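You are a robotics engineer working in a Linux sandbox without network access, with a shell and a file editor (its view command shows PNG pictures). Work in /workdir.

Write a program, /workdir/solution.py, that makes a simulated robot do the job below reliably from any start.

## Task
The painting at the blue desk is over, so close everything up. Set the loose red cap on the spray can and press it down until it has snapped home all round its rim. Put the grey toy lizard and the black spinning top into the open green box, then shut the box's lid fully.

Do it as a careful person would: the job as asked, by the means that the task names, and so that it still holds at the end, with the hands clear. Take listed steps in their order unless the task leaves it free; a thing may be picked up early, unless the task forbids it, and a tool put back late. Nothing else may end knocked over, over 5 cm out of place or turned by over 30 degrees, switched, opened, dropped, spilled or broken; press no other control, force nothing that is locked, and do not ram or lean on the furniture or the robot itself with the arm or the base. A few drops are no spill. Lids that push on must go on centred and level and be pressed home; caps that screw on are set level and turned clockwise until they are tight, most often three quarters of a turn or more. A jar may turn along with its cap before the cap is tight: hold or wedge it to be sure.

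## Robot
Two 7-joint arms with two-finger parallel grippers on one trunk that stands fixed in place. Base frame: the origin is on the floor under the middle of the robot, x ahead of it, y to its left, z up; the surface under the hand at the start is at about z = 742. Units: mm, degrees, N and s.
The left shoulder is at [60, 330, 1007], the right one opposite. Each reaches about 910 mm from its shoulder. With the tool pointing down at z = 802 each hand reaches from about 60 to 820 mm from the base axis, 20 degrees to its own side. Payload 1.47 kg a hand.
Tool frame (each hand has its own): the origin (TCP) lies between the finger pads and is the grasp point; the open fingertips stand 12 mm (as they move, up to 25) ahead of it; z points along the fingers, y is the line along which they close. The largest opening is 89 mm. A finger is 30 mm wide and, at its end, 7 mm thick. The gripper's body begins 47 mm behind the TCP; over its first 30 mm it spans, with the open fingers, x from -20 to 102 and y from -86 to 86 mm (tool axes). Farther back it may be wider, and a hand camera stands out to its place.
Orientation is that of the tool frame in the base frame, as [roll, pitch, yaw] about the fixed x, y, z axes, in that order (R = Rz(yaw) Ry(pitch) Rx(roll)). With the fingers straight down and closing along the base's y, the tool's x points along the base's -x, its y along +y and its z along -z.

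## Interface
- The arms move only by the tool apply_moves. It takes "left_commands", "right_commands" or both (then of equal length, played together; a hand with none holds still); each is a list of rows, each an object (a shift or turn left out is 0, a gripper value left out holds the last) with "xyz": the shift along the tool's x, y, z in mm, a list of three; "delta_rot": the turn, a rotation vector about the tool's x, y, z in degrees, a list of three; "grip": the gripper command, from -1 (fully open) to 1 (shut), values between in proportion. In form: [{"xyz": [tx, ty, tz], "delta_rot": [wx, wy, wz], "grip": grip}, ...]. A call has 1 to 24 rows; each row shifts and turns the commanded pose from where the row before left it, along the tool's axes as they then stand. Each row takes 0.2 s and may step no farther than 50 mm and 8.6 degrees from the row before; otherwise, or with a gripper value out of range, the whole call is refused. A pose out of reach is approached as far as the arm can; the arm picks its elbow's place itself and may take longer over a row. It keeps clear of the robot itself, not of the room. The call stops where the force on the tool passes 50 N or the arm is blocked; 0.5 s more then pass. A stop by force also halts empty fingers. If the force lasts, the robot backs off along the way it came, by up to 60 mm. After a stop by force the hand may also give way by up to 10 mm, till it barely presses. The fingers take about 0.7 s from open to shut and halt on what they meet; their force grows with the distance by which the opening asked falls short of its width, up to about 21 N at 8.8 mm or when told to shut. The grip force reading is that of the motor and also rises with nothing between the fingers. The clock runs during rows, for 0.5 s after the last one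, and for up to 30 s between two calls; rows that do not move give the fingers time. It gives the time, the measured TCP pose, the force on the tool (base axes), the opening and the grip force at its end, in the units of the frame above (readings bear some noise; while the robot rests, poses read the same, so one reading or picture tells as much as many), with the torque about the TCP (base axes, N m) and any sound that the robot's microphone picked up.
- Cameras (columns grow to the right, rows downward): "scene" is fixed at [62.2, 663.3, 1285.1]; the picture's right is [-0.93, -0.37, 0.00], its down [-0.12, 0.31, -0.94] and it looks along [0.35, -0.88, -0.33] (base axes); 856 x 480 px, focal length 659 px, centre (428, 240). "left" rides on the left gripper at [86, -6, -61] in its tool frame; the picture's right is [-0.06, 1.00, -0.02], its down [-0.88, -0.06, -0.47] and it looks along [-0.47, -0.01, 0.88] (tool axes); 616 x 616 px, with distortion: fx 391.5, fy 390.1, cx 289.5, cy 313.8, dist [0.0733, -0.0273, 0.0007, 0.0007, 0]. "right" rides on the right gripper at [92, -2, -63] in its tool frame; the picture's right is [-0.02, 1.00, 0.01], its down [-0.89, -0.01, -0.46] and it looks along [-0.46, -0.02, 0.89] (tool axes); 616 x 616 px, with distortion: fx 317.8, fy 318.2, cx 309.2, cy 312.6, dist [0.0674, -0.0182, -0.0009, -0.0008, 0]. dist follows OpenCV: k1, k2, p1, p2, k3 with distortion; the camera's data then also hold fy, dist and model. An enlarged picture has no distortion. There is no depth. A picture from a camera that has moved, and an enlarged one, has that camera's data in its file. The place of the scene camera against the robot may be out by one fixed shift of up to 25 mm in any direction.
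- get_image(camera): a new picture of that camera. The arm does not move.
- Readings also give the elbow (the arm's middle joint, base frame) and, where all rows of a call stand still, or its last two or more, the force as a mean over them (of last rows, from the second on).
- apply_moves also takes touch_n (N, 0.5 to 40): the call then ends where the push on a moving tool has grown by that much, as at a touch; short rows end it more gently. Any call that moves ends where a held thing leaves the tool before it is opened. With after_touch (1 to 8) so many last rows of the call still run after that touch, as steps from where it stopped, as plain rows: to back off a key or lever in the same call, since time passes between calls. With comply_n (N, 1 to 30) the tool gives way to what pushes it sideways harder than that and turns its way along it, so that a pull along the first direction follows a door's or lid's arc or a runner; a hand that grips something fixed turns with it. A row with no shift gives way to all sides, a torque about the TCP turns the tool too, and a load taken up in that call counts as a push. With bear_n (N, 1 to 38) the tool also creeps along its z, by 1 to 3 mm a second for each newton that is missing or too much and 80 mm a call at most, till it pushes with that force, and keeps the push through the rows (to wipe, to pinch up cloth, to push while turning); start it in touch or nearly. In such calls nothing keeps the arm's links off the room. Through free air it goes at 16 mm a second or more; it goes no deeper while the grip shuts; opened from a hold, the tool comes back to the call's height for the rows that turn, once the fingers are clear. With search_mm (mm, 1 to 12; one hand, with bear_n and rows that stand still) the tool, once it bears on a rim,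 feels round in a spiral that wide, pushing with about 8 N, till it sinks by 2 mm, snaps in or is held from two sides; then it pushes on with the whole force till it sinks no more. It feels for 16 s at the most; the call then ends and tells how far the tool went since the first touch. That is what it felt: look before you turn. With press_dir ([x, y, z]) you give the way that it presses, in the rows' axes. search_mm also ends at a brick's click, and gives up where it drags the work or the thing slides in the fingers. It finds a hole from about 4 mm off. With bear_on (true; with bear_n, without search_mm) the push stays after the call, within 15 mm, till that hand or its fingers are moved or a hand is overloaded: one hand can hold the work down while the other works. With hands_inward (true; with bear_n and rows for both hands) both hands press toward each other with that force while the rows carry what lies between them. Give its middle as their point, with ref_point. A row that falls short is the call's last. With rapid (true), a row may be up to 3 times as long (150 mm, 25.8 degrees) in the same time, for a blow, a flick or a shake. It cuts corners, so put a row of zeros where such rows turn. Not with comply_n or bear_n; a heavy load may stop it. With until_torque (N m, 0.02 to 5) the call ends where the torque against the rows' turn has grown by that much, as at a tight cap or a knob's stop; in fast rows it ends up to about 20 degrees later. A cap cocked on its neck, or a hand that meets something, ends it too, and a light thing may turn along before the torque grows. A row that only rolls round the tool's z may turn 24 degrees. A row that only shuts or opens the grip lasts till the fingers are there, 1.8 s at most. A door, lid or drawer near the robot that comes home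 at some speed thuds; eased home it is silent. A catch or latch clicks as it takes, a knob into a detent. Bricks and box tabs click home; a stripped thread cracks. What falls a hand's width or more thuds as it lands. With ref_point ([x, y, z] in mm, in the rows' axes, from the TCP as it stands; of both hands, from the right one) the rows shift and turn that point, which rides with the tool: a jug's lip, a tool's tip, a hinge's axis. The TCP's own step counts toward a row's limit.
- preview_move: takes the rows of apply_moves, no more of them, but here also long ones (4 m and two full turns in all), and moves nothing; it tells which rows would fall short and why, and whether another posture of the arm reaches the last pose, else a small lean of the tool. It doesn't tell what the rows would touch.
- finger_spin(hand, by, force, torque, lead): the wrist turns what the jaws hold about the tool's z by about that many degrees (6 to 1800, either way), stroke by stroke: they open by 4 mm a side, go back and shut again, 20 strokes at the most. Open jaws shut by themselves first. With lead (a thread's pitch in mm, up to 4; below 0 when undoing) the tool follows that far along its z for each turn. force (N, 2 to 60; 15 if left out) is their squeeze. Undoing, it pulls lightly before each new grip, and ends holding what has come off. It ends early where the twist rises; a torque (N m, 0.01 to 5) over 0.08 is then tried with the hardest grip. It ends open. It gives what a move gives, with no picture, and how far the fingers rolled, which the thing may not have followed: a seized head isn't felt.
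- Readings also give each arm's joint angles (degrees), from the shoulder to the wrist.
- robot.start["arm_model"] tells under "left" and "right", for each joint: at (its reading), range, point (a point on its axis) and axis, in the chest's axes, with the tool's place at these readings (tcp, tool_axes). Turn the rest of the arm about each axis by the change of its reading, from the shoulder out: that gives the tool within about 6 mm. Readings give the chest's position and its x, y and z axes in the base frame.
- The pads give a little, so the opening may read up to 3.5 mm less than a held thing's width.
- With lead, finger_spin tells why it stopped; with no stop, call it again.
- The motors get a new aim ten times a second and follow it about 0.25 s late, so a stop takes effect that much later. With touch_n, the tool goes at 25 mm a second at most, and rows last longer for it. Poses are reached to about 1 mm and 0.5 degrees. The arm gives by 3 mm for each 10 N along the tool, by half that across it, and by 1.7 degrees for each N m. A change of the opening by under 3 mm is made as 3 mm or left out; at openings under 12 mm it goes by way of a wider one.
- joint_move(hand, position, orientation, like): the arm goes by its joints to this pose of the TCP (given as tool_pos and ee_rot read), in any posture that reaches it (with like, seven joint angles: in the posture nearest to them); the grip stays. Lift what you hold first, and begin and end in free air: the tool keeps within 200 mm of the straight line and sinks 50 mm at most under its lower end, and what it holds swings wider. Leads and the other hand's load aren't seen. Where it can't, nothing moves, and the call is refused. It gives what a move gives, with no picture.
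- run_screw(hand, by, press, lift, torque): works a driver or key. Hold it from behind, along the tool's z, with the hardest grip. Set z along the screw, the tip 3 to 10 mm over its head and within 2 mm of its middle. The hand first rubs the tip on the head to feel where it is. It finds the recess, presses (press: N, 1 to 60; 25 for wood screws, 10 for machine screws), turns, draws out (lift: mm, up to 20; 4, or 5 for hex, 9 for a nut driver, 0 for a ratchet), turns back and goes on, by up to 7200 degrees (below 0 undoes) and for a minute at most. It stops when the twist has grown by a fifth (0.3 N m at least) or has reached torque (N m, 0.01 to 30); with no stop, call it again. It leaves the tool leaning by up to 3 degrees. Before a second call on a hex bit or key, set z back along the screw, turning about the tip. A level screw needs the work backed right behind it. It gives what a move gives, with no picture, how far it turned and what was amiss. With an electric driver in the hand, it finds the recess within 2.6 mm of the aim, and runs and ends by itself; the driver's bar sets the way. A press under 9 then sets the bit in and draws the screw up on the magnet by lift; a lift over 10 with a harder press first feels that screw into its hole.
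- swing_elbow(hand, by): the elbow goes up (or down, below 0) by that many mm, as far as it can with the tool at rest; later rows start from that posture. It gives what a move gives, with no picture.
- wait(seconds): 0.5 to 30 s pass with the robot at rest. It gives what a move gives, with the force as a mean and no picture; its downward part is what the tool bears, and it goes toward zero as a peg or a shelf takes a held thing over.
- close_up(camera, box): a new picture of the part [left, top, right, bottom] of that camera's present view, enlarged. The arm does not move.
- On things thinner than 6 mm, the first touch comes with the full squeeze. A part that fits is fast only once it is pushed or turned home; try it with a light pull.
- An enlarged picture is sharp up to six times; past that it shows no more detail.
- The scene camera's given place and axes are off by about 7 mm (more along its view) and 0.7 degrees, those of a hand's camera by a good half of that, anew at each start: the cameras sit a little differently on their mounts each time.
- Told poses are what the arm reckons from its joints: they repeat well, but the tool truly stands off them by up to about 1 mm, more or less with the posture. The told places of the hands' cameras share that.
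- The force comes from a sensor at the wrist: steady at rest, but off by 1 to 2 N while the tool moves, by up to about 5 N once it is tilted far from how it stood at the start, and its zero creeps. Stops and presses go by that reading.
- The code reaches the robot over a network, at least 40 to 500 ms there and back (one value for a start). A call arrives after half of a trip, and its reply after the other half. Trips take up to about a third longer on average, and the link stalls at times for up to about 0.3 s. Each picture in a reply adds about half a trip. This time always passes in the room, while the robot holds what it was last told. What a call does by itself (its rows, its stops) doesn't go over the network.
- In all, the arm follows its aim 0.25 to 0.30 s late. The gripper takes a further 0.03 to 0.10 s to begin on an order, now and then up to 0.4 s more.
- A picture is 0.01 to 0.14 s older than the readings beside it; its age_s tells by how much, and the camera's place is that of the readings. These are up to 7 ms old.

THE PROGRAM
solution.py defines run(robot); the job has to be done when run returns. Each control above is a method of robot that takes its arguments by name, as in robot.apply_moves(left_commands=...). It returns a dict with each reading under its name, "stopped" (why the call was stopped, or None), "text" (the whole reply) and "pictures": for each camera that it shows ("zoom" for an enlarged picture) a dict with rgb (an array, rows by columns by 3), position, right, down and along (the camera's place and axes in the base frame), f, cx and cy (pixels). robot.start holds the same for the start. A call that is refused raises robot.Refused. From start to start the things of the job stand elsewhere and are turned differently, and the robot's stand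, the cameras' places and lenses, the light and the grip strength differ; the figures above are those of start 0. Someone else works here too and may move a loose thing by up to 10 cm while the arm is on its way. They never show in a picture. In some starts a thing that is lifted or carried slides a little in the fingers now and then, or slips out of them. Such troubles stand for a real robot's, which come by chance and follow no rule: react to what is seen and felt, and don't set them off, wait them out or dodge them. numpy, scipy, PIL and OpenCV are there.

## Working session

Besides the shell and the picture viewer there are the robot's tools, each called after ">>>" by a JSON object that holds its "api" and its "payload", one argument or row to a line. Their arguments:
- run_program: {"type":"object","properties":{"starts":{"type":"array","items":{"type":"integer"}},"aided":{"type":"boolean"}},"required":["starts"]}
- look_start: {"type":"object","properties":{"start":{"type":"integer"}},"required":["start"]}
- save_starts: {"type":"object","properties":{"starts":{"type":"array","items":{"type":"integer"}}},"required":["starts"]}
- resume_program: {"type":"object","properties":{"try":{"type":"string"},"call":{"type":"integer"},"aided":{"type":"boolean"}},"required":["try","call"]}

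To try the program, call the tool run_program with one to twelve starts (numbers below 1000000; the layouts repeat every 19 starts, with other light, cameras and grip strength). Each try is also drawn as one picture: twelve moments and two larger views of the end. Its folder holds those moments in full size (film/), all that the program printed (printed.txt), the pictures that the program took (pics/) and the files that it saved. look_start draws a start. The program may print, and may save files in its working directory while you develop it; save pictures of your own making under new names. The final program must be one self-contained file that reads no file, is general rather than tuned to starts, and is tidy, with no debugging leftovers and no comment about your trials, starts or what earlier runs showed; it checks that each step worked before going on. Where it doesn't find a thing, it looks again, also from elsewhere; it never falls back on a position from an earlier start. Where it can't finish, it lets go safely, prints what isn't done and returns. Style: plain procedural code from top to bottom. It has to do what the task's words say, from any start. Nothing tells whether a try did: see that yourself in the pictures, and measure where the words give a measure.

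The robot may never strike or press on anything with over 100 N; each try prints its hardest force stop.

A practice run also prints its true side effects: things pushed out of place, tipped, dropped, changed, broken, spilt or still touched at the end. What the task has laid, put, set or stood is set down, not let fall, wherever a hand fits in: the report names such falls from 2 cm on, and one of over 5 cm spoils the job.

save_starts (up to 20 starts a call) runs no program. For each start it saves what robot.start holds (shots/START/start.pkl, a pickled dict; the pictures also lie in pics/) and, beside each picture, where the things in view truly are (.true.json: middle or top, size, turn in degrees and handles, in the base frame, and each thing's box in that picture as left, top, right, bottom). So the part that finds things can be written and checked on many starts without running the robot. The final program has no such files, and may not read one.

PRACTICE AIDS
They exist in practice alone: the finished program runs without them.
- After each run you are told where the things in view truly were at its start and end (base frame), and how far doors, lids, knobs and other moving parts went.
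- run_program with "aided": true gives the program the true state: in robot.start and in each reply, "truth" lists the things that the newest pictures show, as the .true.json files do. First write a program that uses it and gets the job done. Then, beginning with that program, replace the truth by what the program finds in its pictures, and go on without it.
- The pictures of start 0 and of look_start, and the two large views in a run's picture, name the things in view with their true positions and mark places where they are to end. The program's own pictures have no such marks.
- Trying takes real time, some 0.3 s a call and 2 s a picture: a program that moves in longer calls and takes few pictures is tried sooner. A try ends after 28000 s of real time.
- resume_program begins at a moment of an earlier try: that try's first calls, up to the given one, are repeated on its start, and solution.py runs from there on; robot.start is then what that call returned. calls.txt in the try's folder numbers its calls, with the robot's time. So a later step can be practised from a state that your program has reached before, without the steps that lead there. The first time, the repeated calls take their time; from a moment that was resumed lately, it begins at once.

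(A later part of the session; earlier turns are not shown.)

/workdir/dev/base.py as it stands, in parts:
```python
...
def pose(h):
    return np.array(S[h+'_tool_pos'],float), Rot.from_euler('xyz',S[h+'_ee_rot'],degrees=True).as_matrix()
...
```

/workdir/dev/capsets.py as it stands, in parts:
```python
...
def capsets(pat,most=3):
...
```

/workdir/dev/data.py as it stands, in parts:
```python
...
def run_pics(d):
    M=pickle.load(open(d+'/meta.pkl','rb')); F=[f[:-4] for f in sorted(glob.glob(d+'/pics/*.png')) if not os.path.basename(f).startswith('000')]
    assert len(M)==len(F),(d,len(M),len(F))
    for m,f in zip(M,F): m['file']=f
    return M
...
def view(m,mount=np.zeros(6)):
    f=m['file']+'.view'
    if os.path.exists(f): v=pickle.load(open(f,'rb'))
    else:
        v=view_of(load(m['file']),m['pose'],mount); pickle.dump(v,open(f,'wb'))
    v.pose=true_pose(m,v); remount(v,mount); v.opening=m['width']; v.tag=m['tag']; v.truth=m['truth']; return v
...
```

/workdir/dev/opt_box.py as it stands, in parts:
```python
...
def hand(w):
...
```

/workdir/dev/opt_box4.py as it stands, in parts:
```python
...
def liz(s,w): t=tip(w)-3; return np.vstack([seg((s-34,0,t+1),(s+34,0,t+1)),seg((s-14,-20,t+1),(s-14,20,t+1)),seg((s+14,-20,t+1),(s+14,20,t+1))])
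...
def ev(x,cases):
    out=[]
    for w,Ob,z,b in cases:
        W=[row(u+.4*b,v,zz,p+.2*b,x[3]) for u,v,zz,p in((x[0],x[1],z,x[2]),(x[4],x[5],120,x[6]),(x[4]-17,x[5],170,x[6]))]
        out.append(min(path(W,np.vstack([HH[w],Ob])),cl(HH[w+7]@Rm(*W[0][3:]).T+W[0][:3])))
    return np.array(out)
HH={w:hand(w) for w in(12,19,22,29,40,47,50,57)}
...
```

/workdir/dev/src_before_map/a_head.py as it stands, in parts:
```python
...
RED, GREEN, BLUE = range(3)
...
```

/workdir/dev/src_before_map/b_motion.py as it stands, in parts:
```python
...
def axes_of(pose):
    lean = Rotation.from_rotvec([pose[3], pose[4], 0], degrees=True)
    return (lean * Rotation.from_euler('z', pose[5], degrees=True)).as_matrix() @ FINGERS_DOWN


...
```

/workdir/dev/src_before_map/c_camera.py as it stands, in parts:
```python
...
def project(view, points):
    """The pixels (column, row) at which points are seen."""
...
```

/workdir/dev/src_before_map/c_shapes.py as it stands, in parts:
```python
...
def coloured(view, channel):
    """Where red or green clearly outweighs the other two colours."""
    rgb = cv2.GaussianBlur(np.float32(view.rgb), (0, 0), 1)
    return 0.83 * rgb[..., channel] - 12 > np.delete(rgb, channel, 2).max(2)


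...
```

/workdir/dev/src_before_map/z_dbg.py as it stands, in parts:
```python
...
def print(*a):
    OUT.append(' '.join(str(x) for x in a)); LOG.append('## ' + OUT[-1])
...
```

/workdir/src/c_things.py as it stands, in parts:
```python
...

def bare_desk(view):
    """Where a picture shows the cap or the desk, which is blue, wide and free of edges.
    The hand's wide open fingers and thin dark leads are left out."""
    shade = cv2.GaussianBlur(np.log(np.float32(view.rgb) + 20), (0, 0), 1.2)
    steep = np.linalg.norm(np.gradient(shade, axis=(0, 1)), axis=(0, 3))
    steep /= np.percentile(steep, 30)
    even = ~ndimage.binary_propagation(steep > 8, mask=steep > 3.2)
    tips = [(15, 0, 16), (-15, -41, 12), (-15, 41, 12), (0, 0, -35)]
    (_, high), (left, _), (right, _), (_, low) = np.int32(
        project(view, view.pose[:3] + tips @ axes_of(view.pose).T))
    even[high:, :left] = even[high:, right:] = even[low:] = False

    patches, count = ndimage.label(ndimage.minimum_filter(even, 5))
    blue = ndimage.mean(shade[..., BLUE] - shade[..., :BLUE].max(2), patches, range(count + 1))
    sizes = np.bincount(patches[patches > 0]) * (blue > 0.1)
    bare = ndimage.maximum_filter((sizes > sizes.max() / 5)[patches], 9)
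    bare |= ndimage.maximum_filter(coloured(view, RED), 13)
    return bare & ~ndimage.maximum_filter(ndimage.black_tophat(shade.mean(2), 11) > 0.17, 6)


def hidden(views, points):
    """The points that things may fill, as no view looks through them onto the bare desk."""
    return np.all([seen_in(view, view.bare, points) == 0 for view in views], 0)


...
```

```bash
cd /workdir/dev && cat ed.py sm.py lg.py pv.py t_hid.py seg.py room.py t_clear3.py data.py; diff src_before_map/c_things.py ../src/c_things.py; diff src_before_map/d_hands.py ../src/d_hands.py
```

```text
def sub(f,a,b):
    f='/workdir/src/'+f; s=open(f).read(); assert s.count(a)==1,(f,a,s.count(a)); open(f,'w').write(s.replace(a,b))
def cut(f,a,b,new=''):
    f='/workdir/src/'+f; s=open(f).read(); i=s.index(a); j=s.index(b,i) if b else len(s); open(f,'w').write(s[:i]+new+s[j:])
import sys,glob,re
for d in sorted(glob.glob('/workdir/runs/'+sys.argv[1]+'*')):
    o=[]
    for l in open(d+'/out.txt').read().split('\n'):
        w=l.split()
        if not w: continue
        n=[float(x) for x in re.findall(r'-?\d+\.?\d*',l)]
        if w[0]=='conf': o.append(w[2][:3]+w[-1]+('!' if max(map(abs,n[:3]))>2.2 else ''))
        elif w[0]=='found': o.append('F'+w[1][:3]+str(int(sorted(n[7:])[-2]))+('' if abs(n[3])+abs(n[4])<8 else '(t%d)'%(n[3]**2+n[4]**2)**.5))
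        elif w[0]=='grasp': o.append('G(%d,%d y%d l%d w%d)'%(n[0],n[1],n[5],round((n[3]**2+n[4]**2)**.5),n[6]))
        elif w[0]=='feel':
            if w[1]!='press_cap_home' or not o[-1].startswith(('h','p')): o.append({'press_cap_home':'h'}.get(w[1],'f')+w[2])
        elif w[0]=='press':
            if abs(n[1])>.8 or len(w)>3: o.append('p'+''.join(w[2:]))
        elif w[0]=='lift': o.append('L(%d,%d/%d,%d)'%tuple(n) if any(n) else 'L')
        elif w[0]=='forced': o.append('forced')
        elif w[0]=='covered': o.append('c%d'%n[0])
        elif w[0]=='held': o.append('held(%s)'%' '.join('%g'%x for x in n))
        else: o.append('<<'+(l[:8] if l.startswith(('Done','Not done')) else 'SLIP' if 'has slipped' in l else l.split(': ',1)[-1][:90])+'>>\n  ')
    L=(d.split('/')[-1]+' '+' '.join(o).strip()).split('\n'); last=None; k=0
    for l in L:
        e=l.split('<<')[-1]; k=k+1 if e==last else 0; last=e
        if k<2: print(l)
import sys,re
L=open(sys.argv[1]+'/log.txt').read().split('\n'); pat=sys.argv[2]; b,a=int(sys.argv[3]),int(sys.argv[4]); k=int(sys.argv[5]) if len(sys.argv)>5 else 0
i=[j for j,l in enumerate(L) if re.search(pat,l)][k]
for l in L[max(0,i-b):i+a+1]:
    l=l.replace('apply_moves ','').replace(', ',' ').replace('get_image','img').replace('right','R').replace('left','L').replace('spinning ','').replace('green parts ','').replace('stopped in row','STOP')
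    if l.split()[1:2]==['img'] and '|' not in l: continue
    print(re.sub(r' q\[.*?\] e\[.*?\]','',l)[:230])
from data import *
# pv.py run:tagpart:i,j,k ...
ims=[]
for a in sys.argv[1:]:
    r,tag,I=a.split('/'); M=[m for m in run_pics(glob.glob('../runs/'+r)[0]) if tag in m['tag']]
    for i in I.split(','):
        m=M[int(i)]; im=cv2.imread(m['file']+'.png'); im=np.uint8((im/255.)**.65*255)[20:560,38:578]; im=cv2.resize(im,(400,400),interpolation=cv2.INTER_AREA)
        cv2.putText(im,f"{r} {m['call']}",(5,14),0,.5,(0,255,255)); ims.append(im)
while len(ims)%3: ims.append(ims[0]*0)
cv2.imwrite('/tmp/a.png',np.vstack([np.hstack(ims[i:i+3]) for i in range(0,len(ims),3)]))
from capsets import *
if len(sys.argv)>1: exec(sys.argv[1])
ims=[]
for pat,k in (('017_start12',0),('022_start31',0),('018_start17',0),('018_start15',0),('024_start32',1),('024_start27',1),('024_start33',0),('023_start24',1)):
    d,V,t,m,mount=list(capsets(pat,1))[k]; T={**run_pics('../runs/'+d)[-1]['truth'],**V[-1].truth}
    D=t['size'][0]; desk=T['spray can']['foot_top_z'][0]; b=T['green parts box']; c=np.array(t['centre'])
    job=SimpleNamespace(can=upright(np.r_[T['spray can']['centre'][:2],desk],0,D),box=upright(np.r_[b['centre'][:2],desk]+2.5*heading(b['yaw']+90),b['yaw']+90),desk=desk,failed=[])
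    for v in V: v.bare=bare_desk(v)
    corner=np.r_[c[:2]-160,desk]; P=lattice([0,0,0],[320,320,150],5); H=hidden(V,corner+P).reshape(65,65,-1)
    top=(H*np.arange(1,32)).max(2); im=cv2.applyColorMap(np.uint8(top*8),cv2.COLORMAP_VIRIDIS); im[top==0]=255; im=cv2.resize(im,None,fx=5,fy=5,interpolation=0)
    px=lambda p:(int(p[1]-corner[1]+2),int(p[0]-corner[0]+2))
    cv2.circle(im,px(c),int(D/2),(0,0,255),1); cv2.circle(im,px(job.can),int(D/2),(0,0,0),1)
    C=T['gantry lead']['corners']
    for p in C: cv2.circle(im,px(p),3,(255,0,255),-1); cv2.putText(im,str(int(p[2]-desk)),px(p),0,.35,(255,0,255))
    cv2.circle(im,px(T['spool feeder lid']['handles'][0]),4,(0,128,255),-1)
    pose,w=clearest(job,cap_grasps(np.r_[c,t['tilt'],0,0,D]),V)
    for p in pose[:3]+hand_points(w+12)@axes_of(pose).T: cv2.circle(im,px(p),1,(0,0,200) if p[2]<desk+90 else (100,100,100),-1)
    cv2.putText(im,d,(5,12),0,.45,(0,0,0)); ims.append(im)
cv2.imwrite('/tmp/a.png',np.vstack([np.hstack(ims[:4]),np.hstack(ims[4:])]))
from data import *
def bare2(view,thr=0.016,k=5):
    shade = cv2.GaussianBlur(np.log(np.float32(view.rgb) + 20), (0, 0), 1.3)
    steep = np.linalg.norm(np.gradient(shade, axis=(0, 1)), axis=(0, 3)) / 3 ** .5
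    level = np.percentile(steep, 30)
    rough = ndimage.binary_propagation(steep > 8 * level, mask=steep > 2.8 * level)
    smooth = ~ndimage.maximum_filter(rough, 3)
    w=view.opening/2-3
    tips = [(15, 0, tip_reach(view.opening)+4), (-15, -w, 12), (-15, w, 12), (0, 0, -35)]
    (_, high), (left, _), (right, _), (_, low) = np.int32(project(view, view.pose[:3] + tips @ axes_of(view.pose).T))
    smooth[high:, :left] = smooth[high:, right:] = smooth[low:] = False
    patches, count = ndimage.label(ndimage.binary_opening(smooth, np.ones((k, k))))
    size = np.bincount(patches.ravel()); size[0]=0
    blue = ndimage.mean(shade[..., 2] - shade[..., 0], patches, range(count + 1))
    return ((size > size.max() / 4) & (blue > 0.25))[patches], rough, level
if __name__=='__main__':
    ims=[]
    for r in sys.argv[1:]:
        M=run_pics('../runs/'+r); I=[i for i,m in enumerate(M) if m['tag']=='stow' and M[i+1]['tag'].startswith('pick')][1]
        for i in (I-1,I,I+1):
            v=view(M[i],M[-1]['mount']); b,ro,l=bare2(v); print(round(l*1000,1),end=' '); im=np.uint8((v.rgb[...,::-1]/255.)**.65*255); im[~b]=im[~b]*.6+np.array([0,60,60]); im[ro]=im[ro]*.5+np.array([0,0,120]); ims.append(cv2.resize(im,(400,400),interpolation=cv2.INTER_AREA)[:360])
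    cv2.imwrite('/tmp/a.png',np.vstack([np.hstack(ims[i:i+3]) for i in range(0,len(ims),3)]))
from capsets import *
def true_room(T,desk,P):
    D=T['spray can']['size'][2]/2.7
    q=P-np.r_[T['spray can']['centre'][:2],desk]; rad=np.interp(q[:,2]/D,[0,2.22,2.36,2.5,2.52,2.7],[.5,.5,.38,.24,.125,.125])*D
    dc=np.maximum(np.hypot(q[:,0],q[:,1])-rad,q[:,2]-2.7*D)
    b=T['green parts box']; x,y,z=relative(upright(np.r_[b['centre'][:2],desk],b['yaw']+90),P).T; x=x-2.5
    db=np.maximum.reduce([x-52,-57-x,abs(y)-79,z-np.clip(65+(x+56)*.63,65,118)]); dl=np.maximum.reduce([abs(x-50-np.maximum(z-120,0)*.2)-6-np.maximum(z-120,0)*.2,abs(y)-79,z-235])
    f=T['spool feeder']; x,y,z=relative(upright(np.r_[f['centre'][:2],desk],f['yaw']+90),P).T; a=f['size'][1]/2
    df=np.maximum.reduce([-x-a-np.where(abs(y-8)<42,16,3),abs(y)-f['size'][0]/2,z-140]); dd=np.maximum(abs(y)-f['size'][0]/2,np.hypot(x,np.maximum(z-128,0)*a/125)-a)
    c=T['open printer preheat button']['centre']; x,y,z=relative(upright(np.r_[c[:2],desk],f['yaw']+90),P).T
    dp=np.maximum.reduce([-x-8,x-30,-y-25,z-45])
    C=np.array(T['gantry lead']['corners']); top=C[C[:,2].argmax()]; far=C[C[:,1].argmax()]; mid=[p for p in C[np.argsort(-C[:,2])] if (p!=top).any() and (p!=far).any()]
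    L=np.array([top,*mid,far]); L=np.linspace(L[:-1],L[1:],40).reshape(-1,3); e=P[:,None]-L; e[...,2]=np.maximum(e[...,2],0)
    return np.array([dc,db,dl,df,dd,dp,np.linalg.norm(e,axis=2).min(1)-3]).min(1)
def scenes(pats=('01[6-9]*','02[0-9]*')):
    done=set()
    for p in pats:
        for d,V,t,m,mount in capsets(p,1):
            key=int(d.split('start')[1])
            if key in done: continue
            T={**run_pics('../runs/'+d)[-1]['truth'],**V[-1].truth}
            if any(k not in T for k in ('spool feeder','open printer preheat button','gantry lead')): continue
            done.add(key); D=t['size'][0]; desk=T['spray can']['foot_top_z'][0]; b=T['green parts box']
            job=SimpleNamespace(can=upright(np.r_[T['spray can']['centre'][:2],desk],0,D),box=upright(np.r_[b['centre'][:2],desk]+2.5*heading(b['yaw']+90),b['yaw']+90),desk=desk,failed=[])
            for v in V: v.bare=bare_desk(v)
            yield key,V,T,job,np.array(t['centre']),D
import pickle,numpy as np,itertools
R=pickle.load(open('clear.pkl','rb')); out=[]
def pen(r,m,kind):
    r=np.float32(r); p=np.maximum(m-r,0)
    return p.max(1) if kind=='max' else p.max(1)**2/10 if kind=='sq' else np.sqrt((p**2).sum(1))/3 if kind=='norm' else np.sqrt((p**4).sum(1))/30
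for kind,hi,m1,m2 in itertools.product(('max','sq','norm','norm2'),(1,2,3,4),(8,12),(8,14,20)):
    P=[(pen(r[:,0],m1,kind),pen(r[:,hi],m2,kind)) for k,_,(t,d,w,r) in R]
    for w1,w2 in itertools.product((10,25),(1,2,4,8)):
        I=[np.argmin(d+w1*a+w2*b) for (k,_,(t,d,w,r)),(a,b) in zip(R,P)]
        S=np.array([(k,x[0][i]) for (k,_,x),i in zip(R,I)])
        v=[np.mean(S[S[:,0]==k,1]>m).round(2) for k in range(3) for m in(0,5)]; out.append((sum(v)+2*sum(v[:2]),kind,hi,m1,m2,w1,w2,[float(x) for x in v],[(key,*np.int32(x[2][i].round()).tolist(),int(x[0][i])) for (k,key,x),i in zip(R,I) if k==0 and x[0][i]<10]))
out.sort(reverse=True); seen=set()
for o in out:
    if o[1:3] not in seen or o[1:7]==('norm',1,12,20,25,8): seen.add(o[1:3]); print(*o[1:])
print([np.mean([t.max()>m for kk,_,(t,d,w,r) in R if kk==k]).round(2).item() for k in range(3) for m in(0,5)])
print([(key,*np.int32(x[2][x[0].argmax()].round()).tolist(),int(x[0].max())) for k,key,x in R if k==0 and x[0].max()<20])
import sys,glob,pickle,os,json,time; sys.path.insert(0,'/workdir/dev')
import numpy as np, cv2
from cam import load
from mont import mont
np.set_printoptions(precision=1,suppress=True,linewidth=200)
def run_pics(d):
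    M=pickle.load(open(d+'/meta.pkl','rb')); F=[f[:-4] for f in sorted(glob.glob(d+'/pics/*.png')) if not os.path.basename(f).startswith('000')]
    assert len(M)==len(F),(d,len(M),len(F))
    for m,f in zip(M,F): m['file']=f
    return M
DEBUG=True
for f in sorted(glob.glob('/workdir/src/[abcde]_*.py')):
    if 'truth' not in f and 'task0' not in f: exec(compile(open(f).read(),f,'exec'))
def soften(errors, scale): return np.sign(errors) * scale * np.sqrt(np.log1p((errors / scale) ** 2))
from scipy.optimize import least_squares
_C={}
def view(m,mount=np.zeros(6)):
    f=m['file']+'.view'
    if os.path.exists(f): v=pickle.load(open(f,'rb'))
    else:
        v=view_of(load(m['file']),m['pose'],mount); pickle.dump(v,open(f,'wb'))
    v.pose=true_pose(m,v); remount(v,mount); v.opening=m['width']; v.tag=m['tag']; v.truth=m['truth']; return v
def draw(v,dashes,k=2,size=260,im=None,col=None):
    im=cv2.resize(v.rgb,None,fx=k,fy=k,interpolation=cv2.INTER_CUBIC); im=np.uint8((im/255.)**.7*255)
    q=project(v,dashes.mean(1))*k+(k-1)/2
    for a,g in zip(q,gaps(v,dashes)): cv2.circle(im,tuple(int(x*16) for x in a),20,(0,255,0) if abs(g)<1 else (255,0,255),-1,cv2.LINE_AA,4)
    c=((q.min(0)+q.max(0))/2).astype(int).clip(size,616*k-size)
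    return im[c[1]-size:c[1]+size,c[0]-size:c[0]+size].copy()

def true_pose(m,v):
    st=m['file'].split('_start')[1].split('/')[0]; h=m['hand']
    if int(m['file'].split('runs/')[1][:3])>15: return m['pose']
    if (st,h) not in _C:
        S=pickle.load(open(f'/workdir/shots/{st}/start.pkl','rb')); p=S['pictures'][h]
        R=Rotation.from_euler('xyz',S[h+'_ee_rot'],degrees=True).as_matrix(); A=np.c_[p['right'],p['down'],p['along']]
        _C[st,h]=(np.subtract(S[h+'_tool_pos'],p['position'])@A,A.T@R)
    t,R=_C[st,h]
    return present(SimpleNamespace(read={h+'_tool_pos':v.told_place+v.told_axes@t,h+'_ee_rot':Rotation.from_matrix(v.told_axes@R).as_euler('xyz',degrees=True)}),h)
174,179c174,179
<     """Where a picture shows the blue desk or the cap, leaving out the hand's wide open fingers."""
<     red, green, blue = cv2.split(np.log(cv2.GaussianBlur(np.float32(view.rgb), (0, 0), 1.5) + 15))
<     grey, desk = np.percentile(blue - red, [35, 85])
<     bare = (blue - red > 0.65 * grey + 0.35 * desk) & (green - red < 0.45)
<     bare &= green > np.median(green[bare]) - 0.7
<     bare |= ndimage.maximum_filter(coloured(view, RED), 13)
---
>     """Where a picture shows the cap or the desk, which is blue, wide and free of edges.
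>     The hand's wide open fingers and thin dark leads are left out."""
>     shade = cv2.GaussianBlur(np.log(np.float32(view.rgb) + 20), (0, 0), 1.2)
>     steep = np.linalg.norm(np.gradient(shade, axis=(0, 1)), axis=(0, 3))
>     steep /= np.percentile(steep, 30)
>     even = ~ndimage.binary_propagation(steep > 8, mask=steep > 3.2)
183,188c183,190
<     bare[high:, :left] = bare[high:, right:] = bare[low:] = False
<     patches = ndimage.label(ndimage.binary_opening(bare, np.ones((5, 5))))[0]
<     bare = (patches > 0) & (np.bincount(patches.ravel())[patches] > bare.sum() / 6)
<     light = np.log(cv2.GaussianBlur(np.float32(view.rgb.mean(2)), (0, 0), 0.8) + 10)
<     leads = ndimage.black_tophat(light, 11) > 0.24
<     return bare & ~ndimage.maximum_filter(leads, 6)
---
>     even[high:, :left] = even[high:, right:] = even[low:] = False
> 
>     patches, count = ndimage.label(ndimage.minimum_filter(even, 5))
>     blue = ndimage.mean(shade[..., BLUE] - shade[..., :BLUE].max(2), patches, range(count + 1))
>     sizes = np.bincount(patches[patches > 0]) * (blue > 0.1)
>     bare = ndimage.maximum_filter((sizes > sizes.max() / 5)[patches], 9)
>     bare |= ndimage.maximum_filter(coloured(view, RED), 13)
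>     return bare & ~ndimage.maximum_filter(ndimage.black_tophat(shade.mean(2), 11) > 0.17, 6)
193c195
<     return np.all([seen_in(view, bare_desk(view), points) == 0 for view in views], 0)
---
>     return np.all([seen_in(view, view.bare, points) == 0 for view in views], 0)
25c25,37
<     return [remount(view, job.mount[hand]) for view in views]
---
>     for view in views:
>         view.bare = bare_desk(remount(view, job.mount[hand]))
>     return views
> 
> 
> def look_down_on(job, name, toy):
>     """A view from straight over a toy, which shows best how much room there is round it."""
>     view, = survey(job, 'right', [aloft(job, pose_at(toy[:3] + [0, 60, 0], 90, -22))])
>     outline = placed(toy, OUTLINES[name](relative(toy, view.place))[:, 0])
>     shape = cv2.fillConvexPoly(np.zeros(view.bare.shape),
>                                cv2.convexHull(np.int32(project(view, outline))), 1)
>     view.bare |= ndimage.maximum_filter(shape, 11) > 0
>     return view
```

```bash
cd /workdir/dev && export OMP_NUM_THREADS=1 && ls ../runs/025_start33 ../runs/025_start33/film | head -40; python sm.py 025; python seg.py 025_start33 025_start38
```

```text
../runs/025_start33:
calls.txt
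film
film.png
log.txt
meta.pkl
out.txt
pics
printed.txt
solution.py

../runs/025_start33/film:
00_0s.png
01_47s.png
02_72s.png
03_108s.png
04_151s.png
05_211s.png
06_270s.png
07_377s.png
08_521s.png
09_684s.png
10_764s.png
11_894s.png
025_start31 Fcap100 Fcan79 G(472,211 y28 l10 w69) cap100 cap96 cap86 L can45 held(0.4 -0.3 -0.9 -0 0.3 98) f10.3 p-3.5snap cap90 h9.6 cap90 Fbox94 Fbox92 box86 c0 Fliz85 G(720,-379 y114 l0 w40) liz81 liz74 f4.2 liz65 forced <<SLIP>>
   Fbox86 box85 c0 Fliz83 G(711,-384 y118 l0 w40) liz78 liz75 f14.9 <<the fingers do not get round the lizard>>
   Fbox75 box85 c0 Fliz86 G(722,-403 y116 l0 w40) liz81 liz72 f4.3 liz72 forced <<SLIP>>
   Fbox90 box87 c0 Fliz85 G(441,-272 y54 l0 w40) liz75 liz67 f4.5 liz68 box77 box86 c9 Fbox93 box88 c8 Ftop81 G(700,-242 y75 l10 w50) top87! top82 top72 forced <<SLIP>>
   Fbox73 box86 c9 Ftop53(t75) G(641,-361 y51 l10 w50) top21! <<the top is not where it should be>>
   Fbox93 box84 c9 Ftop46(t65) G(633,-360 y61 l10 w50) top25 <<the top is not where it should be>>
   Fbox78 box85 c8 Ftop40(t72) <<the top is not found>>
   Fbox80 box86 c8 Ftop51(t185) G(645,-370 y75 l10 w22) top31 top26! <<the top is not where it should be>>
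   Fbox84 box85 c8 Ftop64(t73) G(301,-248 y178 l10 w50) top30 top51 top22 <<the top is not where it should be>>
   <<Not done>>
025_start33 Fcap100 Fcan86 G(514,197 y20 l20 w61) cap100 cap100 cap94 L(-10,0/-20,0) can46! held(0.7 -0.4 -1.1 0.2 0 94) f10.8 p-1.8snap cap100 h8.9 cap100! Fbox87 Fbox84 box75 c0 Fliz82 G(780,-301 y114 l1 w40) liz67! liz73 f7.9 liz52 <<the fingers have missed the lizard>>
   Fbox80 box75 c0 Fliz83 G(772,-281 y114 l0 w15) liz70! liz70 f4.8 liz4 <<the lizard is not where it should be>>
   Fbox89 box74 c0 Fliz52 G(776,-375 y114 l0 w40) liz70 f5.3 liz66 f42.8 <<the fingers do not get round the lizard>>
   Fbox86 box74 c0 Fliz58(t179) G(744,-224 y66 l0 w40) liz22 <<the lizard is not where it should be>>
   Fbox71 box75 c0 Fliz57(t179) G(754,-206 y62 l0 w40) liz23! <<the lizard is not where it should be>>
   <<Not done>>
025_start36 Fcap97 Fcan83 G(400,182 y52 l20 w67) cap100 cap96 cap85 L can47 held(0.4 -0.5 -0.7 0.2 -0.2 80) f10.5 p-1.2snap cap77 h9.2 cap77 Fbox85 Fbox83 box84 c0 Fliz88 G(635,-377 y110 l0 w40) liz84 liz74 f4.0 liz50 <<SLIP>>
   Fbox85 box84 c0 Fliz87 G(456,-286 y56 l0 w40) liz84 liz74 f4.6 liz64 <<SLIP>>
   Fbox66 box84 c8 Ftop48(t180) G(558,-372 y75 l10 w22) top29 <<the top is not where it should be>>
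   Fbox84 box88 c8 Ftop85 G(368,-288 y75 l10 w50) top81 top86 top68 box72 f12.1 box81 c30 Fbox84 f18.6 p-4.7click box85 <<Done: th>>
025_start38 Fcap100 Fcan91 G(447,139 y-20 l30 w63) cap100 cap100 cap86 L can50! held(0.3 -0.3 -1.2 -0.7 -0.9 90) f11.9 p-3.3snap cap95 h9.7 cap95 Fbox92 Fbox88 box77 c0 Fliz88 G(669,-405 y108 l0 w40) liz80 liz9! <<the lizard is not where it should be>>
   Fbox90 box78 c0 Fliz85 G(670,-458 y108 l0 w40) liz76 liz70 f46.3 <<the fingers do not get round the lizard>>
   Fbox87 box75 c0 Fliz85 G(677,-477 y108 l0 w40) liz76 liz61 f9.0 liz63 <<the fingers have missed the lizard>>
   Fbox89 box77 c0 Fliz79 G(657,-462 y108 l0 w40) liz78 f4.2 liz62 f30.4 <<the fingers do not get round the lizard>>
   Fbox91 box77 c0 Fliz56 G(677,-506 y100 l0 w12) liz75 liz51 f14.3 <<the fingers do not get round the lizard>>
   Fbox90 box74 c0 Fliz87 G(682,-445 y90 l0 w15) liz82 liz79 f4.9 liz65 <<the fingers have missed the lizard>>
   Fbox87 box76 c0 Fliz86 G(680,-456 y90 l0 w40) liz79 liz68 f11.5 <<the fingers do not get round the lizard>>
   <<Not done>>
4.8 5.5 5.4 4.4 4.1 5.2 
```

View /tmp/a.png

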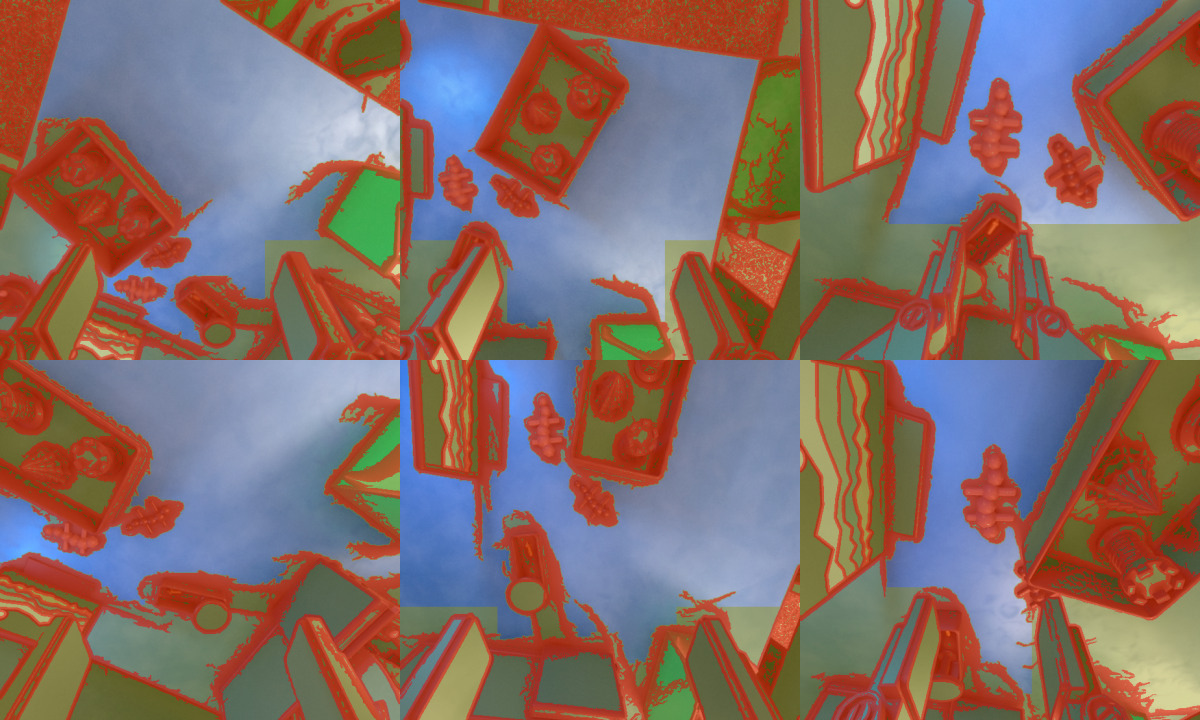

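```bash
cd /workdir/dev && export OMP_NUM_THREADS=1 && cat capsets.py && cat > t_m3.py <<'EOF'
from capsets import *
edge=bare_desk
src=open('src_before_map/c_things.py').read(); exec(src[src.index('def bare_desk'):src.index('def hidden')]); colour=bare_desk
def closed(view):
    shade = cv2.GaussianBlur(np.log(np.float32(view.rgb) + 20), (0, 0), 1.2)
    filled = ndimage.grey_closing(shade, (11, 11, 1))
    grain, steep = (np.linalg.norm(np.gradient(image, axis=(0, 1)), axis=(0, 3)) for image in (shade, filled))
    steep /= np.percentile(grain, 30)
    even = ~ndimage.binary_propagation(steep > 8, mask=steep > 2.6)
    tips = [(15, 0, 16), (-15, -41, 12), (-15, 41, 12), (0, 0, -35)]
    (_, high), (left, _), (right, _), (_, low) = np.int32(
        project(view, view.pose[:3] + tips @ axes_of(view.pose).T))
    even[high:, :left] = even[high:, right:] = even[low:] = False
    patches, count = ndimage.label(ndimage.minimum_filter(even, 5))
    blue = ndimage.mean(shade[..., BLUE] - shade[..., :BLUE].max(2), patches, range(count + 1))
    sizes = np.bincount(patches[patches > 0]) * (blue > 0.1)
    bare = ndimage.maximum_filter((sizes > sizes.max() / 5)[patches], 9)
    bare |= ndimage.maximum_filter(coloured(view, RED), 13)
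    return bare & ~ndimage.maximum_filter((filled - shade).mean(2) > 0.17, 6)
if __name__=='__main__':
  rows=[]
  for pat,k,i in (('017_start12',0,0),('022_start31',0,1),('018_start17',0,1),('024_start33',0,4)):
    d,V,t,m,mount=list(capsets(pat,1))[k]; v=V[i]; ims=[]
    for f in (colour,edge,closed):
        b=f(v); im=np.uint8((v.rgb[...,::-1]/255.)**.65*255); im[~b]=im[~b]*.6+np.array([0,50,70]); ims.append(cv2.resize(im,(400,400),interpolation=cv2.INTER_AREA)[:300])
    rows.append(np.hstack(ims))
  cv2.imwrite('/tmp/a.png',np.vstack(rows))
EOF
python t_m3.py
```

```text
from data import *
def capsets(pat,most=3):
    for d in sorted(glob.glob('../runs/'+pat)):
        M=run_pics(d); seen=[]
        for i,m in enumerate(M):
            if m['tag']=='cap_the_can' and (i==0 or M[i-1]['tag']!='cap_the_can') and i+5<len(M):
                t=M[i+5]['truth']['lid']; key=(round(t['centre'][0]/8),round(t['centre'][1]/8),t['tilt'])
                if seen.count(key)>=(most if t['tilt']>5 else 1): continue
                seen.append(key); mount=M[min(i+6,len(M)-1)]['mount']
                yield d[8:],[view(x,mount) for x in M[i:i+6]],t,M[i],mount
```

View /tmp/a.png

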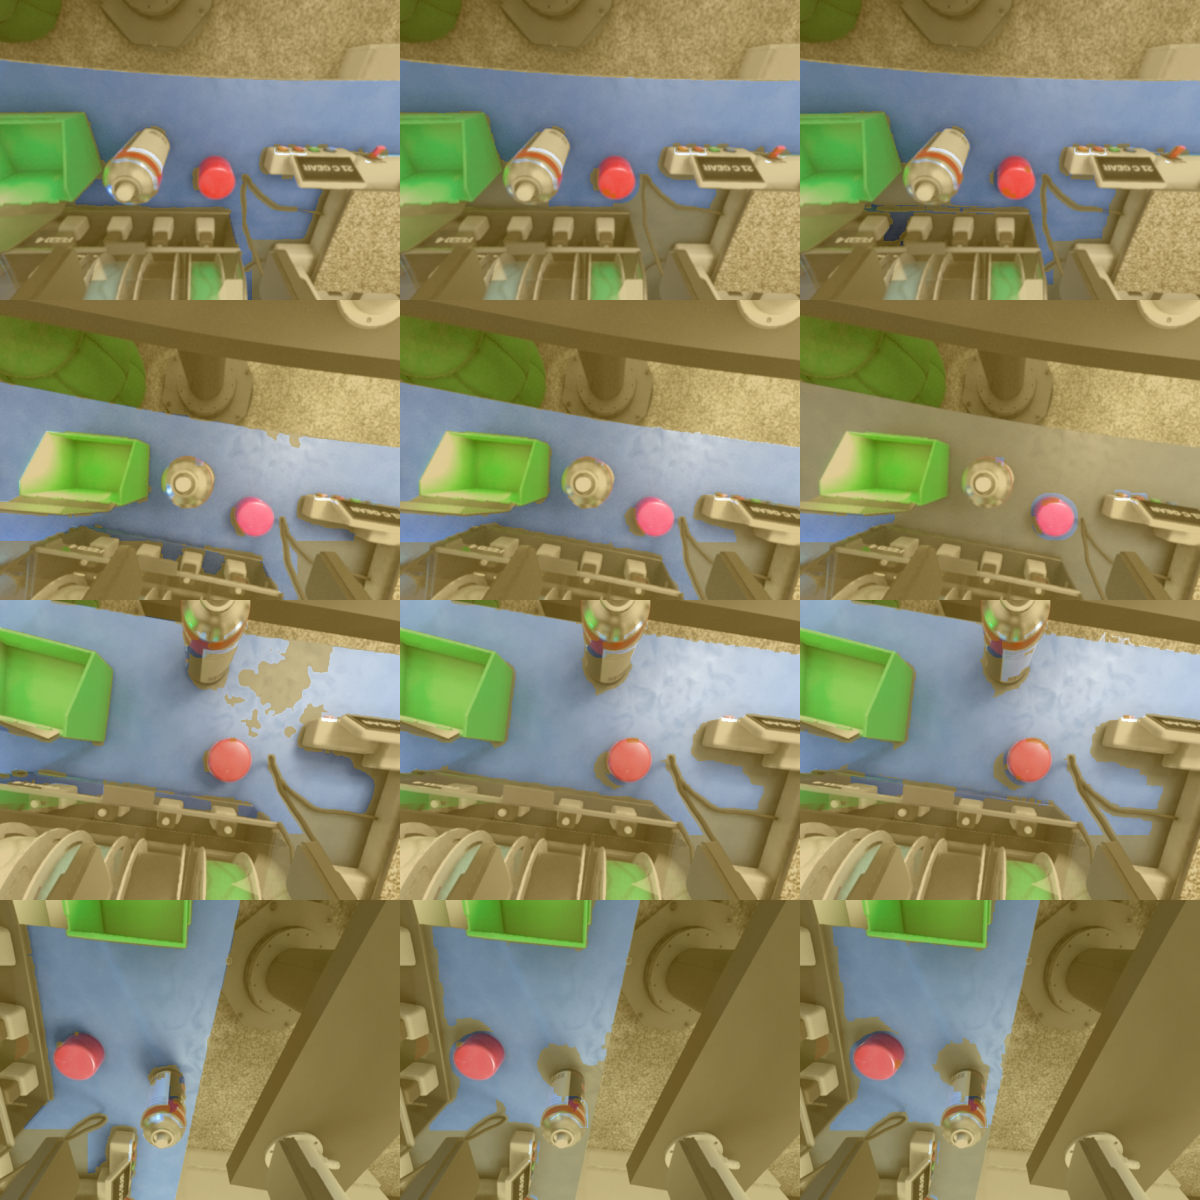

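```bash
cd /workdir/dev && export OMP_NUM_THREADS=1 && cat > t_m4.py <<'EOF'
from t_m3 import *
ims=[]
for r in sorted(glob.glob('../runs/01[5-9]*')+glob.glob('../runs/02[0-5]*'))[::-1]:
    M=run_pics(r); I=[i for i,m in enumerate(M[:-1]) if m['tag']=='stow' and M[i+1]['tag'].startswith('pick')]
    if not I or any(r.split('start')[1]==x for x,_ in ims): continue
    v=view(M[I[0]],M[-1]['mount']); a,b=colour(v),edge(v); im=np.uint8((v.rgb[...,::-1]/255.)**.65*255)
    im[~a&~b]=im[~a&~b]*.6+np.array([0,50,70]); im[a&~b]=im[a&~b]*.5+np.array([0,0,127]); im[b&~a]=im[b&~a]*.6+np.array([0,100,0])
    im=cv2.resize(im[:450,:500],(300,270),interpolation=cv2.INTER_AREA); cv2.putText(im,r[8:],(5,12),0,.45,(255,255,255)); ims.append((r.split('start')[1],im))
print(len(ims)); ims=[i for _,i in ims][:16]
while len(ims)%4: ims.append(ims[0]*0)
cv2.imwrite('/tmp/a.png',np.vstack([np.hstack(ims[i:i+4]) for i in range(0,len(ims),4)]))
EOF
python t_m4.py
```

```text
14
```

View /tmp/a.png

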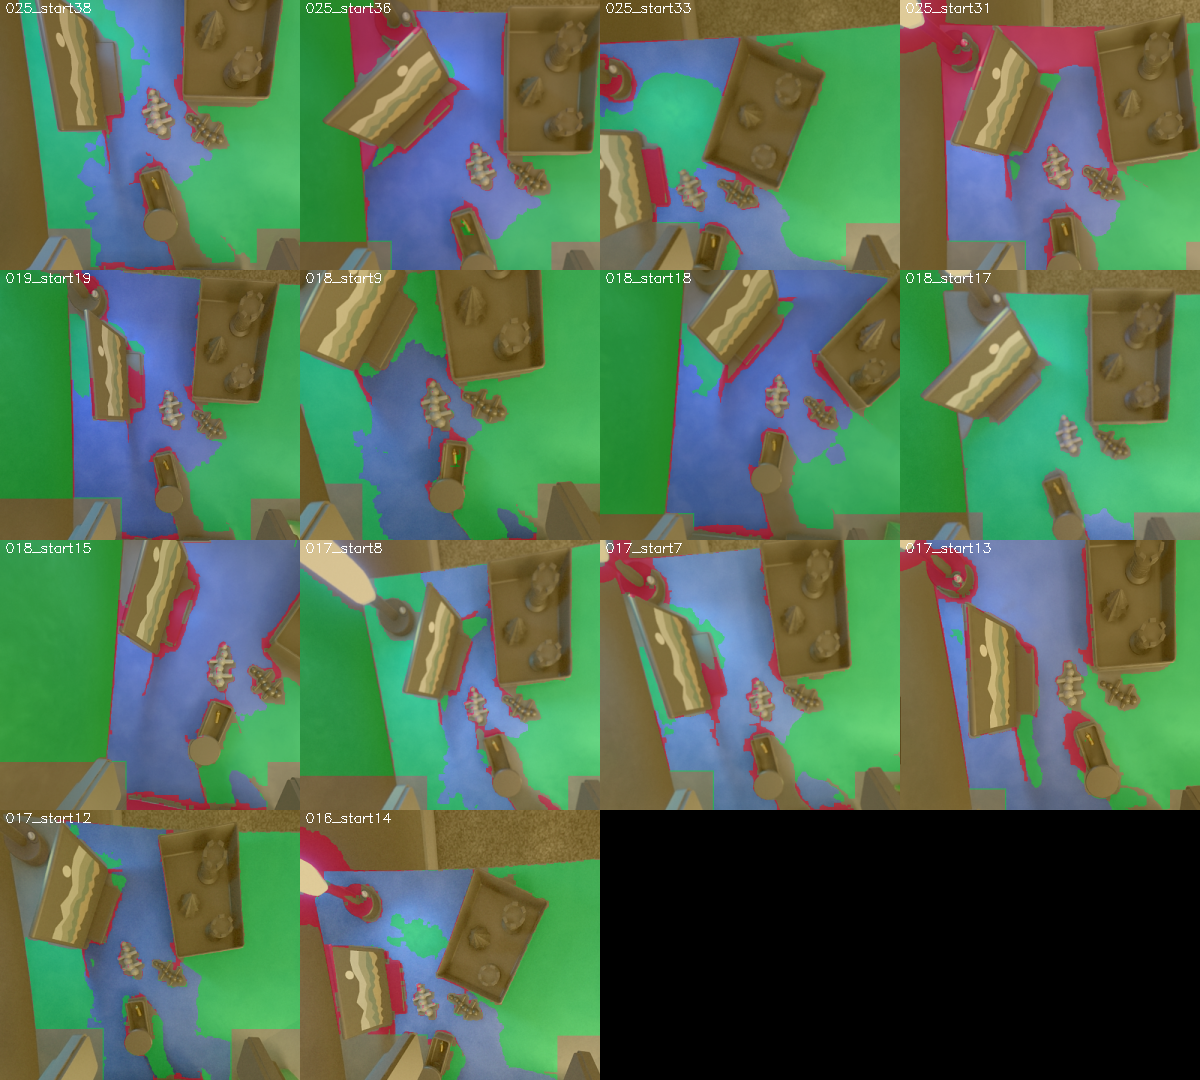

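```bash
cd /workdir/dev && cat opt_box4.py; cat ../src/z_test.py; cat ../runs/026_start31/out.txt | tail -30
```

```text
from opt_box2 import *
def row(u,v,z,p,r): return np.array([u,v,z,27,p,r],float)
an=np.linspace(0,6.28,30); C=np.c_[np.cos(an),np.sin(an),0*an]
def liz(s,w): t=tip(w)-3; return np.vstack([seg((s-34,0,t+1),(s+34,0,t+1)),seg((s-14,-20,t+1),(s-14,20,t+1)),seg((s+14,-20,t+1),(s+14,20,t+1))])
def side(sgn):
    t=tip(50)-8; ax=np.array([sgn*.945,0,.326]); e1=np.array([0,1,0]); e2=np.cross(ax,e1); c=np.cos(an)[:,None]*e1+np.sin(an)[:,None]*e2
    return np.vstack([25*c,11*c+41*ax])+[0,0,t]
def ev(x,cases):
    out=[]
    for w,Ob,z,b in cases:
        W=[row(u+.4*b,v,zz,p+.2*b,x[3]) for u,v,zz,p in((x[0],x[1],z,x[2]),(x[4],x[5],120,x[6]),(x[4]-17,x[5],170,x[6]))]
        out.append(min(path(W,np.vstack([HH[w],Ob])),cl(HH[w+7]@Rm(*W[0][3:]).T+W[0][:3])))
    return np.array(out)
HH={w:hand(w) for w in(12,19,22,29,40,47,50,57)}
LZ=[(40,liz(b,40),41,b) for b in(14,-14)]+[(12,liz(b,12),41,b) for b in(28.5,-28.5)]
TP=[(50,np.vstack([25*C+[0,0,18],11*C+[0,0,56]]),59,0),(22,np.vstack([11*C+[0,0,15],25*C+[0,0,58]]),63,0),(50,side(1),54,12),(50,side(-1),54,-12)]
r=differential_evolution(lambda x:-(ev(x,LZ)+[0,0,3,3]).min(),[(-8,4),(13,20),(8,16),(5,9),(-25,0),(0,20),(14,26)],seed=1,maxiter=15,popsize=6,polish=False); print(r.x,ev(r.x,LZ))
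r=differential_evolution(lambda x:-(ev(x,TP)+[0,1,3,3]).min(),[(-12,4),(-20,-15),(10,15),(-9,-4),(-28,0),(-20,5),(14,26)],seed=1,maxiter=15,popsize=6,polish=False); print(r.x,ev(r.x,TP))

def run(robot):
    np.set_printoptions(precision=1, suppress=True, linewidth=200)
    job = SimpleNamespace(robot=robot, read=dict(robot.start), heard='', holder=None)
    note(job, robot.wait(seconds=0.5))
    def liz():
        t = max([t for t in robot.get_image(camera='right')['truth'] if t['name'] == 'toy lizard'], key=lambda t: t['centre'][0])
        return upright(t['centre'], t['yaw'] + 180), t
    L, t = liz(); desk = t['foot_top_z'][0]; print(t)
    for name, along, side, turn, width, op in (('tail', -28.5, 3.7, 0, 12, 22), ('head', 35, -0.5, 0, 16, 27), ('long', 0, 1, -94, 68, 78), ('legs', 14, 0, 0, 40, 48)):
        for up in (0, 2.5, 4.5, 6.5):
            L, t = liz()
            g = pose_at(at_height(placed(L, [along, side, 0]), desk + tip_reach(width)), L[5] + turn)
            try:
                move(job, 'right', at_height(present(job, 'right'), desk + 110), at_height(g, desk + 110)); grip(job, 'right', op)
                move(job, 'right', shifted(g, 25 * UP), exact=True)
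                d = feel(job, 'right', shifted(g, -5 * UP), force=3, step=3)
                if up: move(job, 'right', shifted(g, up * UP), exact=True)
                w = grip(job, 'right', width - 12, gently=True); p = present(job, 'right'); F = job.read['right_wrist_force']
                move(job, 'right', shifted(p, 15 * UP)); _, t2 = liz()
                print(name, up, 'left', round(d, 1), 'tip', round(p[2] - tip_reach(w) - desk, 1), 'w', w, F, np.subtract(t2['centre'], t['centre']), t2['tilt'], t2['yaw'] - t['yaw'])
                move(job, 'right', shifted(p, UP)); grip(job, 'right', op, gently=True)
            except Trouble as e: print(name, up, e)
            move(job, 'right', shifted(g, 60 * UP))cat: ../runs/026_start31/out.txt: No such file or directory
```

```bash
cd /workdir/dev && cat opt_box2.py | head -60; cat ../runs/026_start31/printed.txt | cut -c1-200
```

```text
from opt_box import *
from scipy import ndimage as ni
occ=np.ones((330,260,330),bool); O=np.array([200,130,0])
for k in(.97,1.05):
    a,b=50.5*k,75*k
    P=[B[k>1].data[B[k>1].data[:,2]<=119*k]]
    for v in np.arange(-b,b,1.):
        P+= [seg((a-5,v,120*k),(a+1,v,146*k),1),seg((a+1,v,146*k),(a-27,v,235*k),1)]
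    P=np.round(np.vstack(P)+O).astype(int); occ[tuple(P.T)]=False
D=ni.distance_transform_edt(occ).astype(np.float32)
def cl(X): return ni.map_coordinates(D,(X+O).T,order=1,mode='nearest').min()
def place(x,Ob):
    R=Rm(*x[2:5]); o=Ob@R.T; return np.array([x[0],x[1],3.5-o[:,2].min()]),R
def final(x,H,Ob):
    p,R=place(x,Ob); X=H@R.T+p
    return min(cl(np.vstack([X-R[:,2]*d for d in (0,3,6,9,12,16,20,24,29,35,42,50,65,80,120)])),cl(Ob@R.T+p))
def path(W,A):
    m=99
    for a,b in zip(W,W[1:]):
        for t in np.linspace(0,1,16):
            w=a+t*(b-a); m=min(m,cl(A@Rm(*w[3:]).T+w[:3]))
    return m
np.set_printoptions(precision=1,suppress=True)
if __name__=='__main__':
  for s in (4,14):
    t=tip(40); liz=np.vstack([seg((s-34,0,t+1),(s+34,0,t+1)),seg((s-14,-20,t+1),(s-14,20,t+1)),seg((s+7,-20,t+1),(s+7,20,t+1))]); H=hand(46)
    for pm,rm in((10,0),(10,8),(14,8)):
        r=differential_evolution(lambda x:-final(x,H,liz)-.02*x[1],[(-15,25),(-5,28),(0,45),(4,pm),(-.01,rm)],seed=1,maxiter=25,popsize=10,polish=False)
        p,R=place(r.x,liz); w0=np.r_[p,r.x[2:]]; A=np.vstack([hand(40),liz])
        def ways(y):
            w1=np.r_[y[0],y[1],120,w0[3],y[2],w0[5]]; w2=w1+[-20,0,40,0,0,0]; return [w0,w1,w2]
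        q=differential_evolution(lambda y:-path(ways(y),A)+.02*y[2],[(-25,25),(-15,20),(5,35)],seed=1,maxiter=10,popsize=8,polish=False)
        print('s',s,'final',w0,round(final(r.x,H,liz),1),'entry',q.x,round(path(ways(q.x),A),1))
  t=tip(50)-11; an=np.linspace(0,6.28,30); top=np.vstack([np.c_[25*np.cos(an),25*np.sin(an),t+7+0*an],np.c_[11*np.cos(an),11*np.sin(an),t+45+0*an]]); H=hand(57)
  for v in(-15,-20,-25,-30,25,30):
    r=differential_evolution(lambda x:-final(x,H,top),[(-25,20),(v-.1,v),(0,60),(0,10),(-9,9)],seed=1,maxiter=25,popsize=10,polish=False)
    print('top',r.x,place(r.x,top)[0][2].round(),round(-r.fun,1))
{'name': 'toy lizard', 'centre': [727.0, -393.0, 749.0], 'size': [68.0, 40.0, 11.0], 'yaw': -66.0, 'tilt': 0, 'foot_top_z': [744.0, 755.0]}
tail 0 left 16.4 tip 11.9 w 0.0 [0.2, 0.2, -0.3] [-4. -2.  0.] 0 0.0
tail 2.5 what was held has slipped from the fingers
tail 4.5 what was held has slipped from the fingers
tail 6.5 what was held has slipped from the fingers
head 0 left 8.5 tip 3.4 w 22.1 [0.1, 0.0, 0.0] [ 0.  0. 15.] 0 0.0
head 2.5 left 8.0 tip 3.5 w 22.1 [-0.1, 0.5, 4.0] [-1.  0. 12.] 0 0.0
head 4.5 left 8.2 tip 4.3 w 22.1 [0.3, 0.1, -0.1] [ 0.  0. 15.] 0 0.0
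head 6.5 left 8.3 tip 6.0 w 22.1 [0.2, 0.1, -0.2] [-1.  0. 15.] 0 -1.0
long 0 left 2.4 tip 0.2 w 69.1 [-1.9, 0.7, 4.9] [ 0.  1. 12.] 0 0.0
long 2.5 left 2.2 tip 2.7 w 69.1 [0.4, 0.2, 0.1] [-1. -1. 15.] 0 0.0
long 4.5 left 2.4 tip 4.9 w 69.1 [0.3, 0.4, 0.5] [ 0.  1. 15.] 0 0.0
long 6.5 left 2.7 tip 6.7 w 69.1 [0.4, 0.3, 0.4] [-1.  1. 16.] 0 0.0
legs 0 left 15.1 tip 10.5 w 28.5 [1.0, 0.6, 2.4] [0. 0. 0.] 0 0.0
legs 2.5 what was held has slipped from the fingers
legs 4.5 what was held has slipped from the fingers
legs 6.5 left 15.3 tip 11.0 w 30.1 [-4.8, -0.9, 16.4] [7. 2. 0.] 0 -4.0
```

```bash
cd /workdir/dev && export OMP_NUM_THREADS=1 && sed -i 's/^r=differential/if __name__=="__main__": r=differential/' opt_box4.py && cat > opt_box5.py <<'EOF'
from opt_box4 import *
HH.update({w:hand(w) for w in (69,76)})
L=liz(0,69)[:,[1,0,2]]
for v,r in ((15,8.5),(10,6),(7,4),(4,2),(0,0)):
    print(v,r,ev([-1,v,13.5,r,-11,v/2,22],[(69,L,41,0),(69,L,35,0),(22,liz(0,22),41,0),(22,liz(12,22),41,12),(22,liz(-12,22),41,-12),(22,liz(24,22),41,24),(22,liz(-24,22),41,-24)]))
for v,r in ((20,8.5),(25,8.5),(25,11),(30,12)):
    print(v,r,ev([-1,v,13.5,r,-11,v/2,22],[(22,liz(0,22),41,0),(22,liz(0,22),35,0),(22,liz(12,22),41,12),(22,liz(-12,22),41,-12),(22,liz(24,22),41,24),(22,liz(-24,22),41,-24)]))
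r=differential_evolution(lambda x:-(ev(x,[(69,L,38,0)])).min(),[(-12,8),(0,20),(4,20),(-5,12),(-25,0),(-10,20),(14,26)],seed=1,maxiter=15,popsize=6,polish=False); print(r.x,-r.fun)
EOF
python opt_box5.py
```

```text
15 8.5 [2.2 1.4 8.4 8.6 9.2 7.5 5.4]
10 6 [1.  0.7 7.6 8.1 8.5 8.3 5.4]
7 4 [0.4 0.2 6.8 7.7 7.8 8.3 5.2]
4 2 [0.5 0.5 6.1 7.2 6.9 8.1 5.1]
0 0 [0.4 0.4 5.5 6.7 5.9 7.6 4.7]
20 8.5 [6.4 3.8 4.8 8.  3.5 5.4]
25 8.5 [2.4 0.8 1.1 4.  0.8 5.3]
25 11 [4.9 2.7 3.6 6.4 2.5 5.5]
30 12 [1.8 0.  0.9 3.3 0.2 4.4]
[ -3.2  17.7   8.6  10.6 -20.4  12.7  15.6] 2.892190456390381
```

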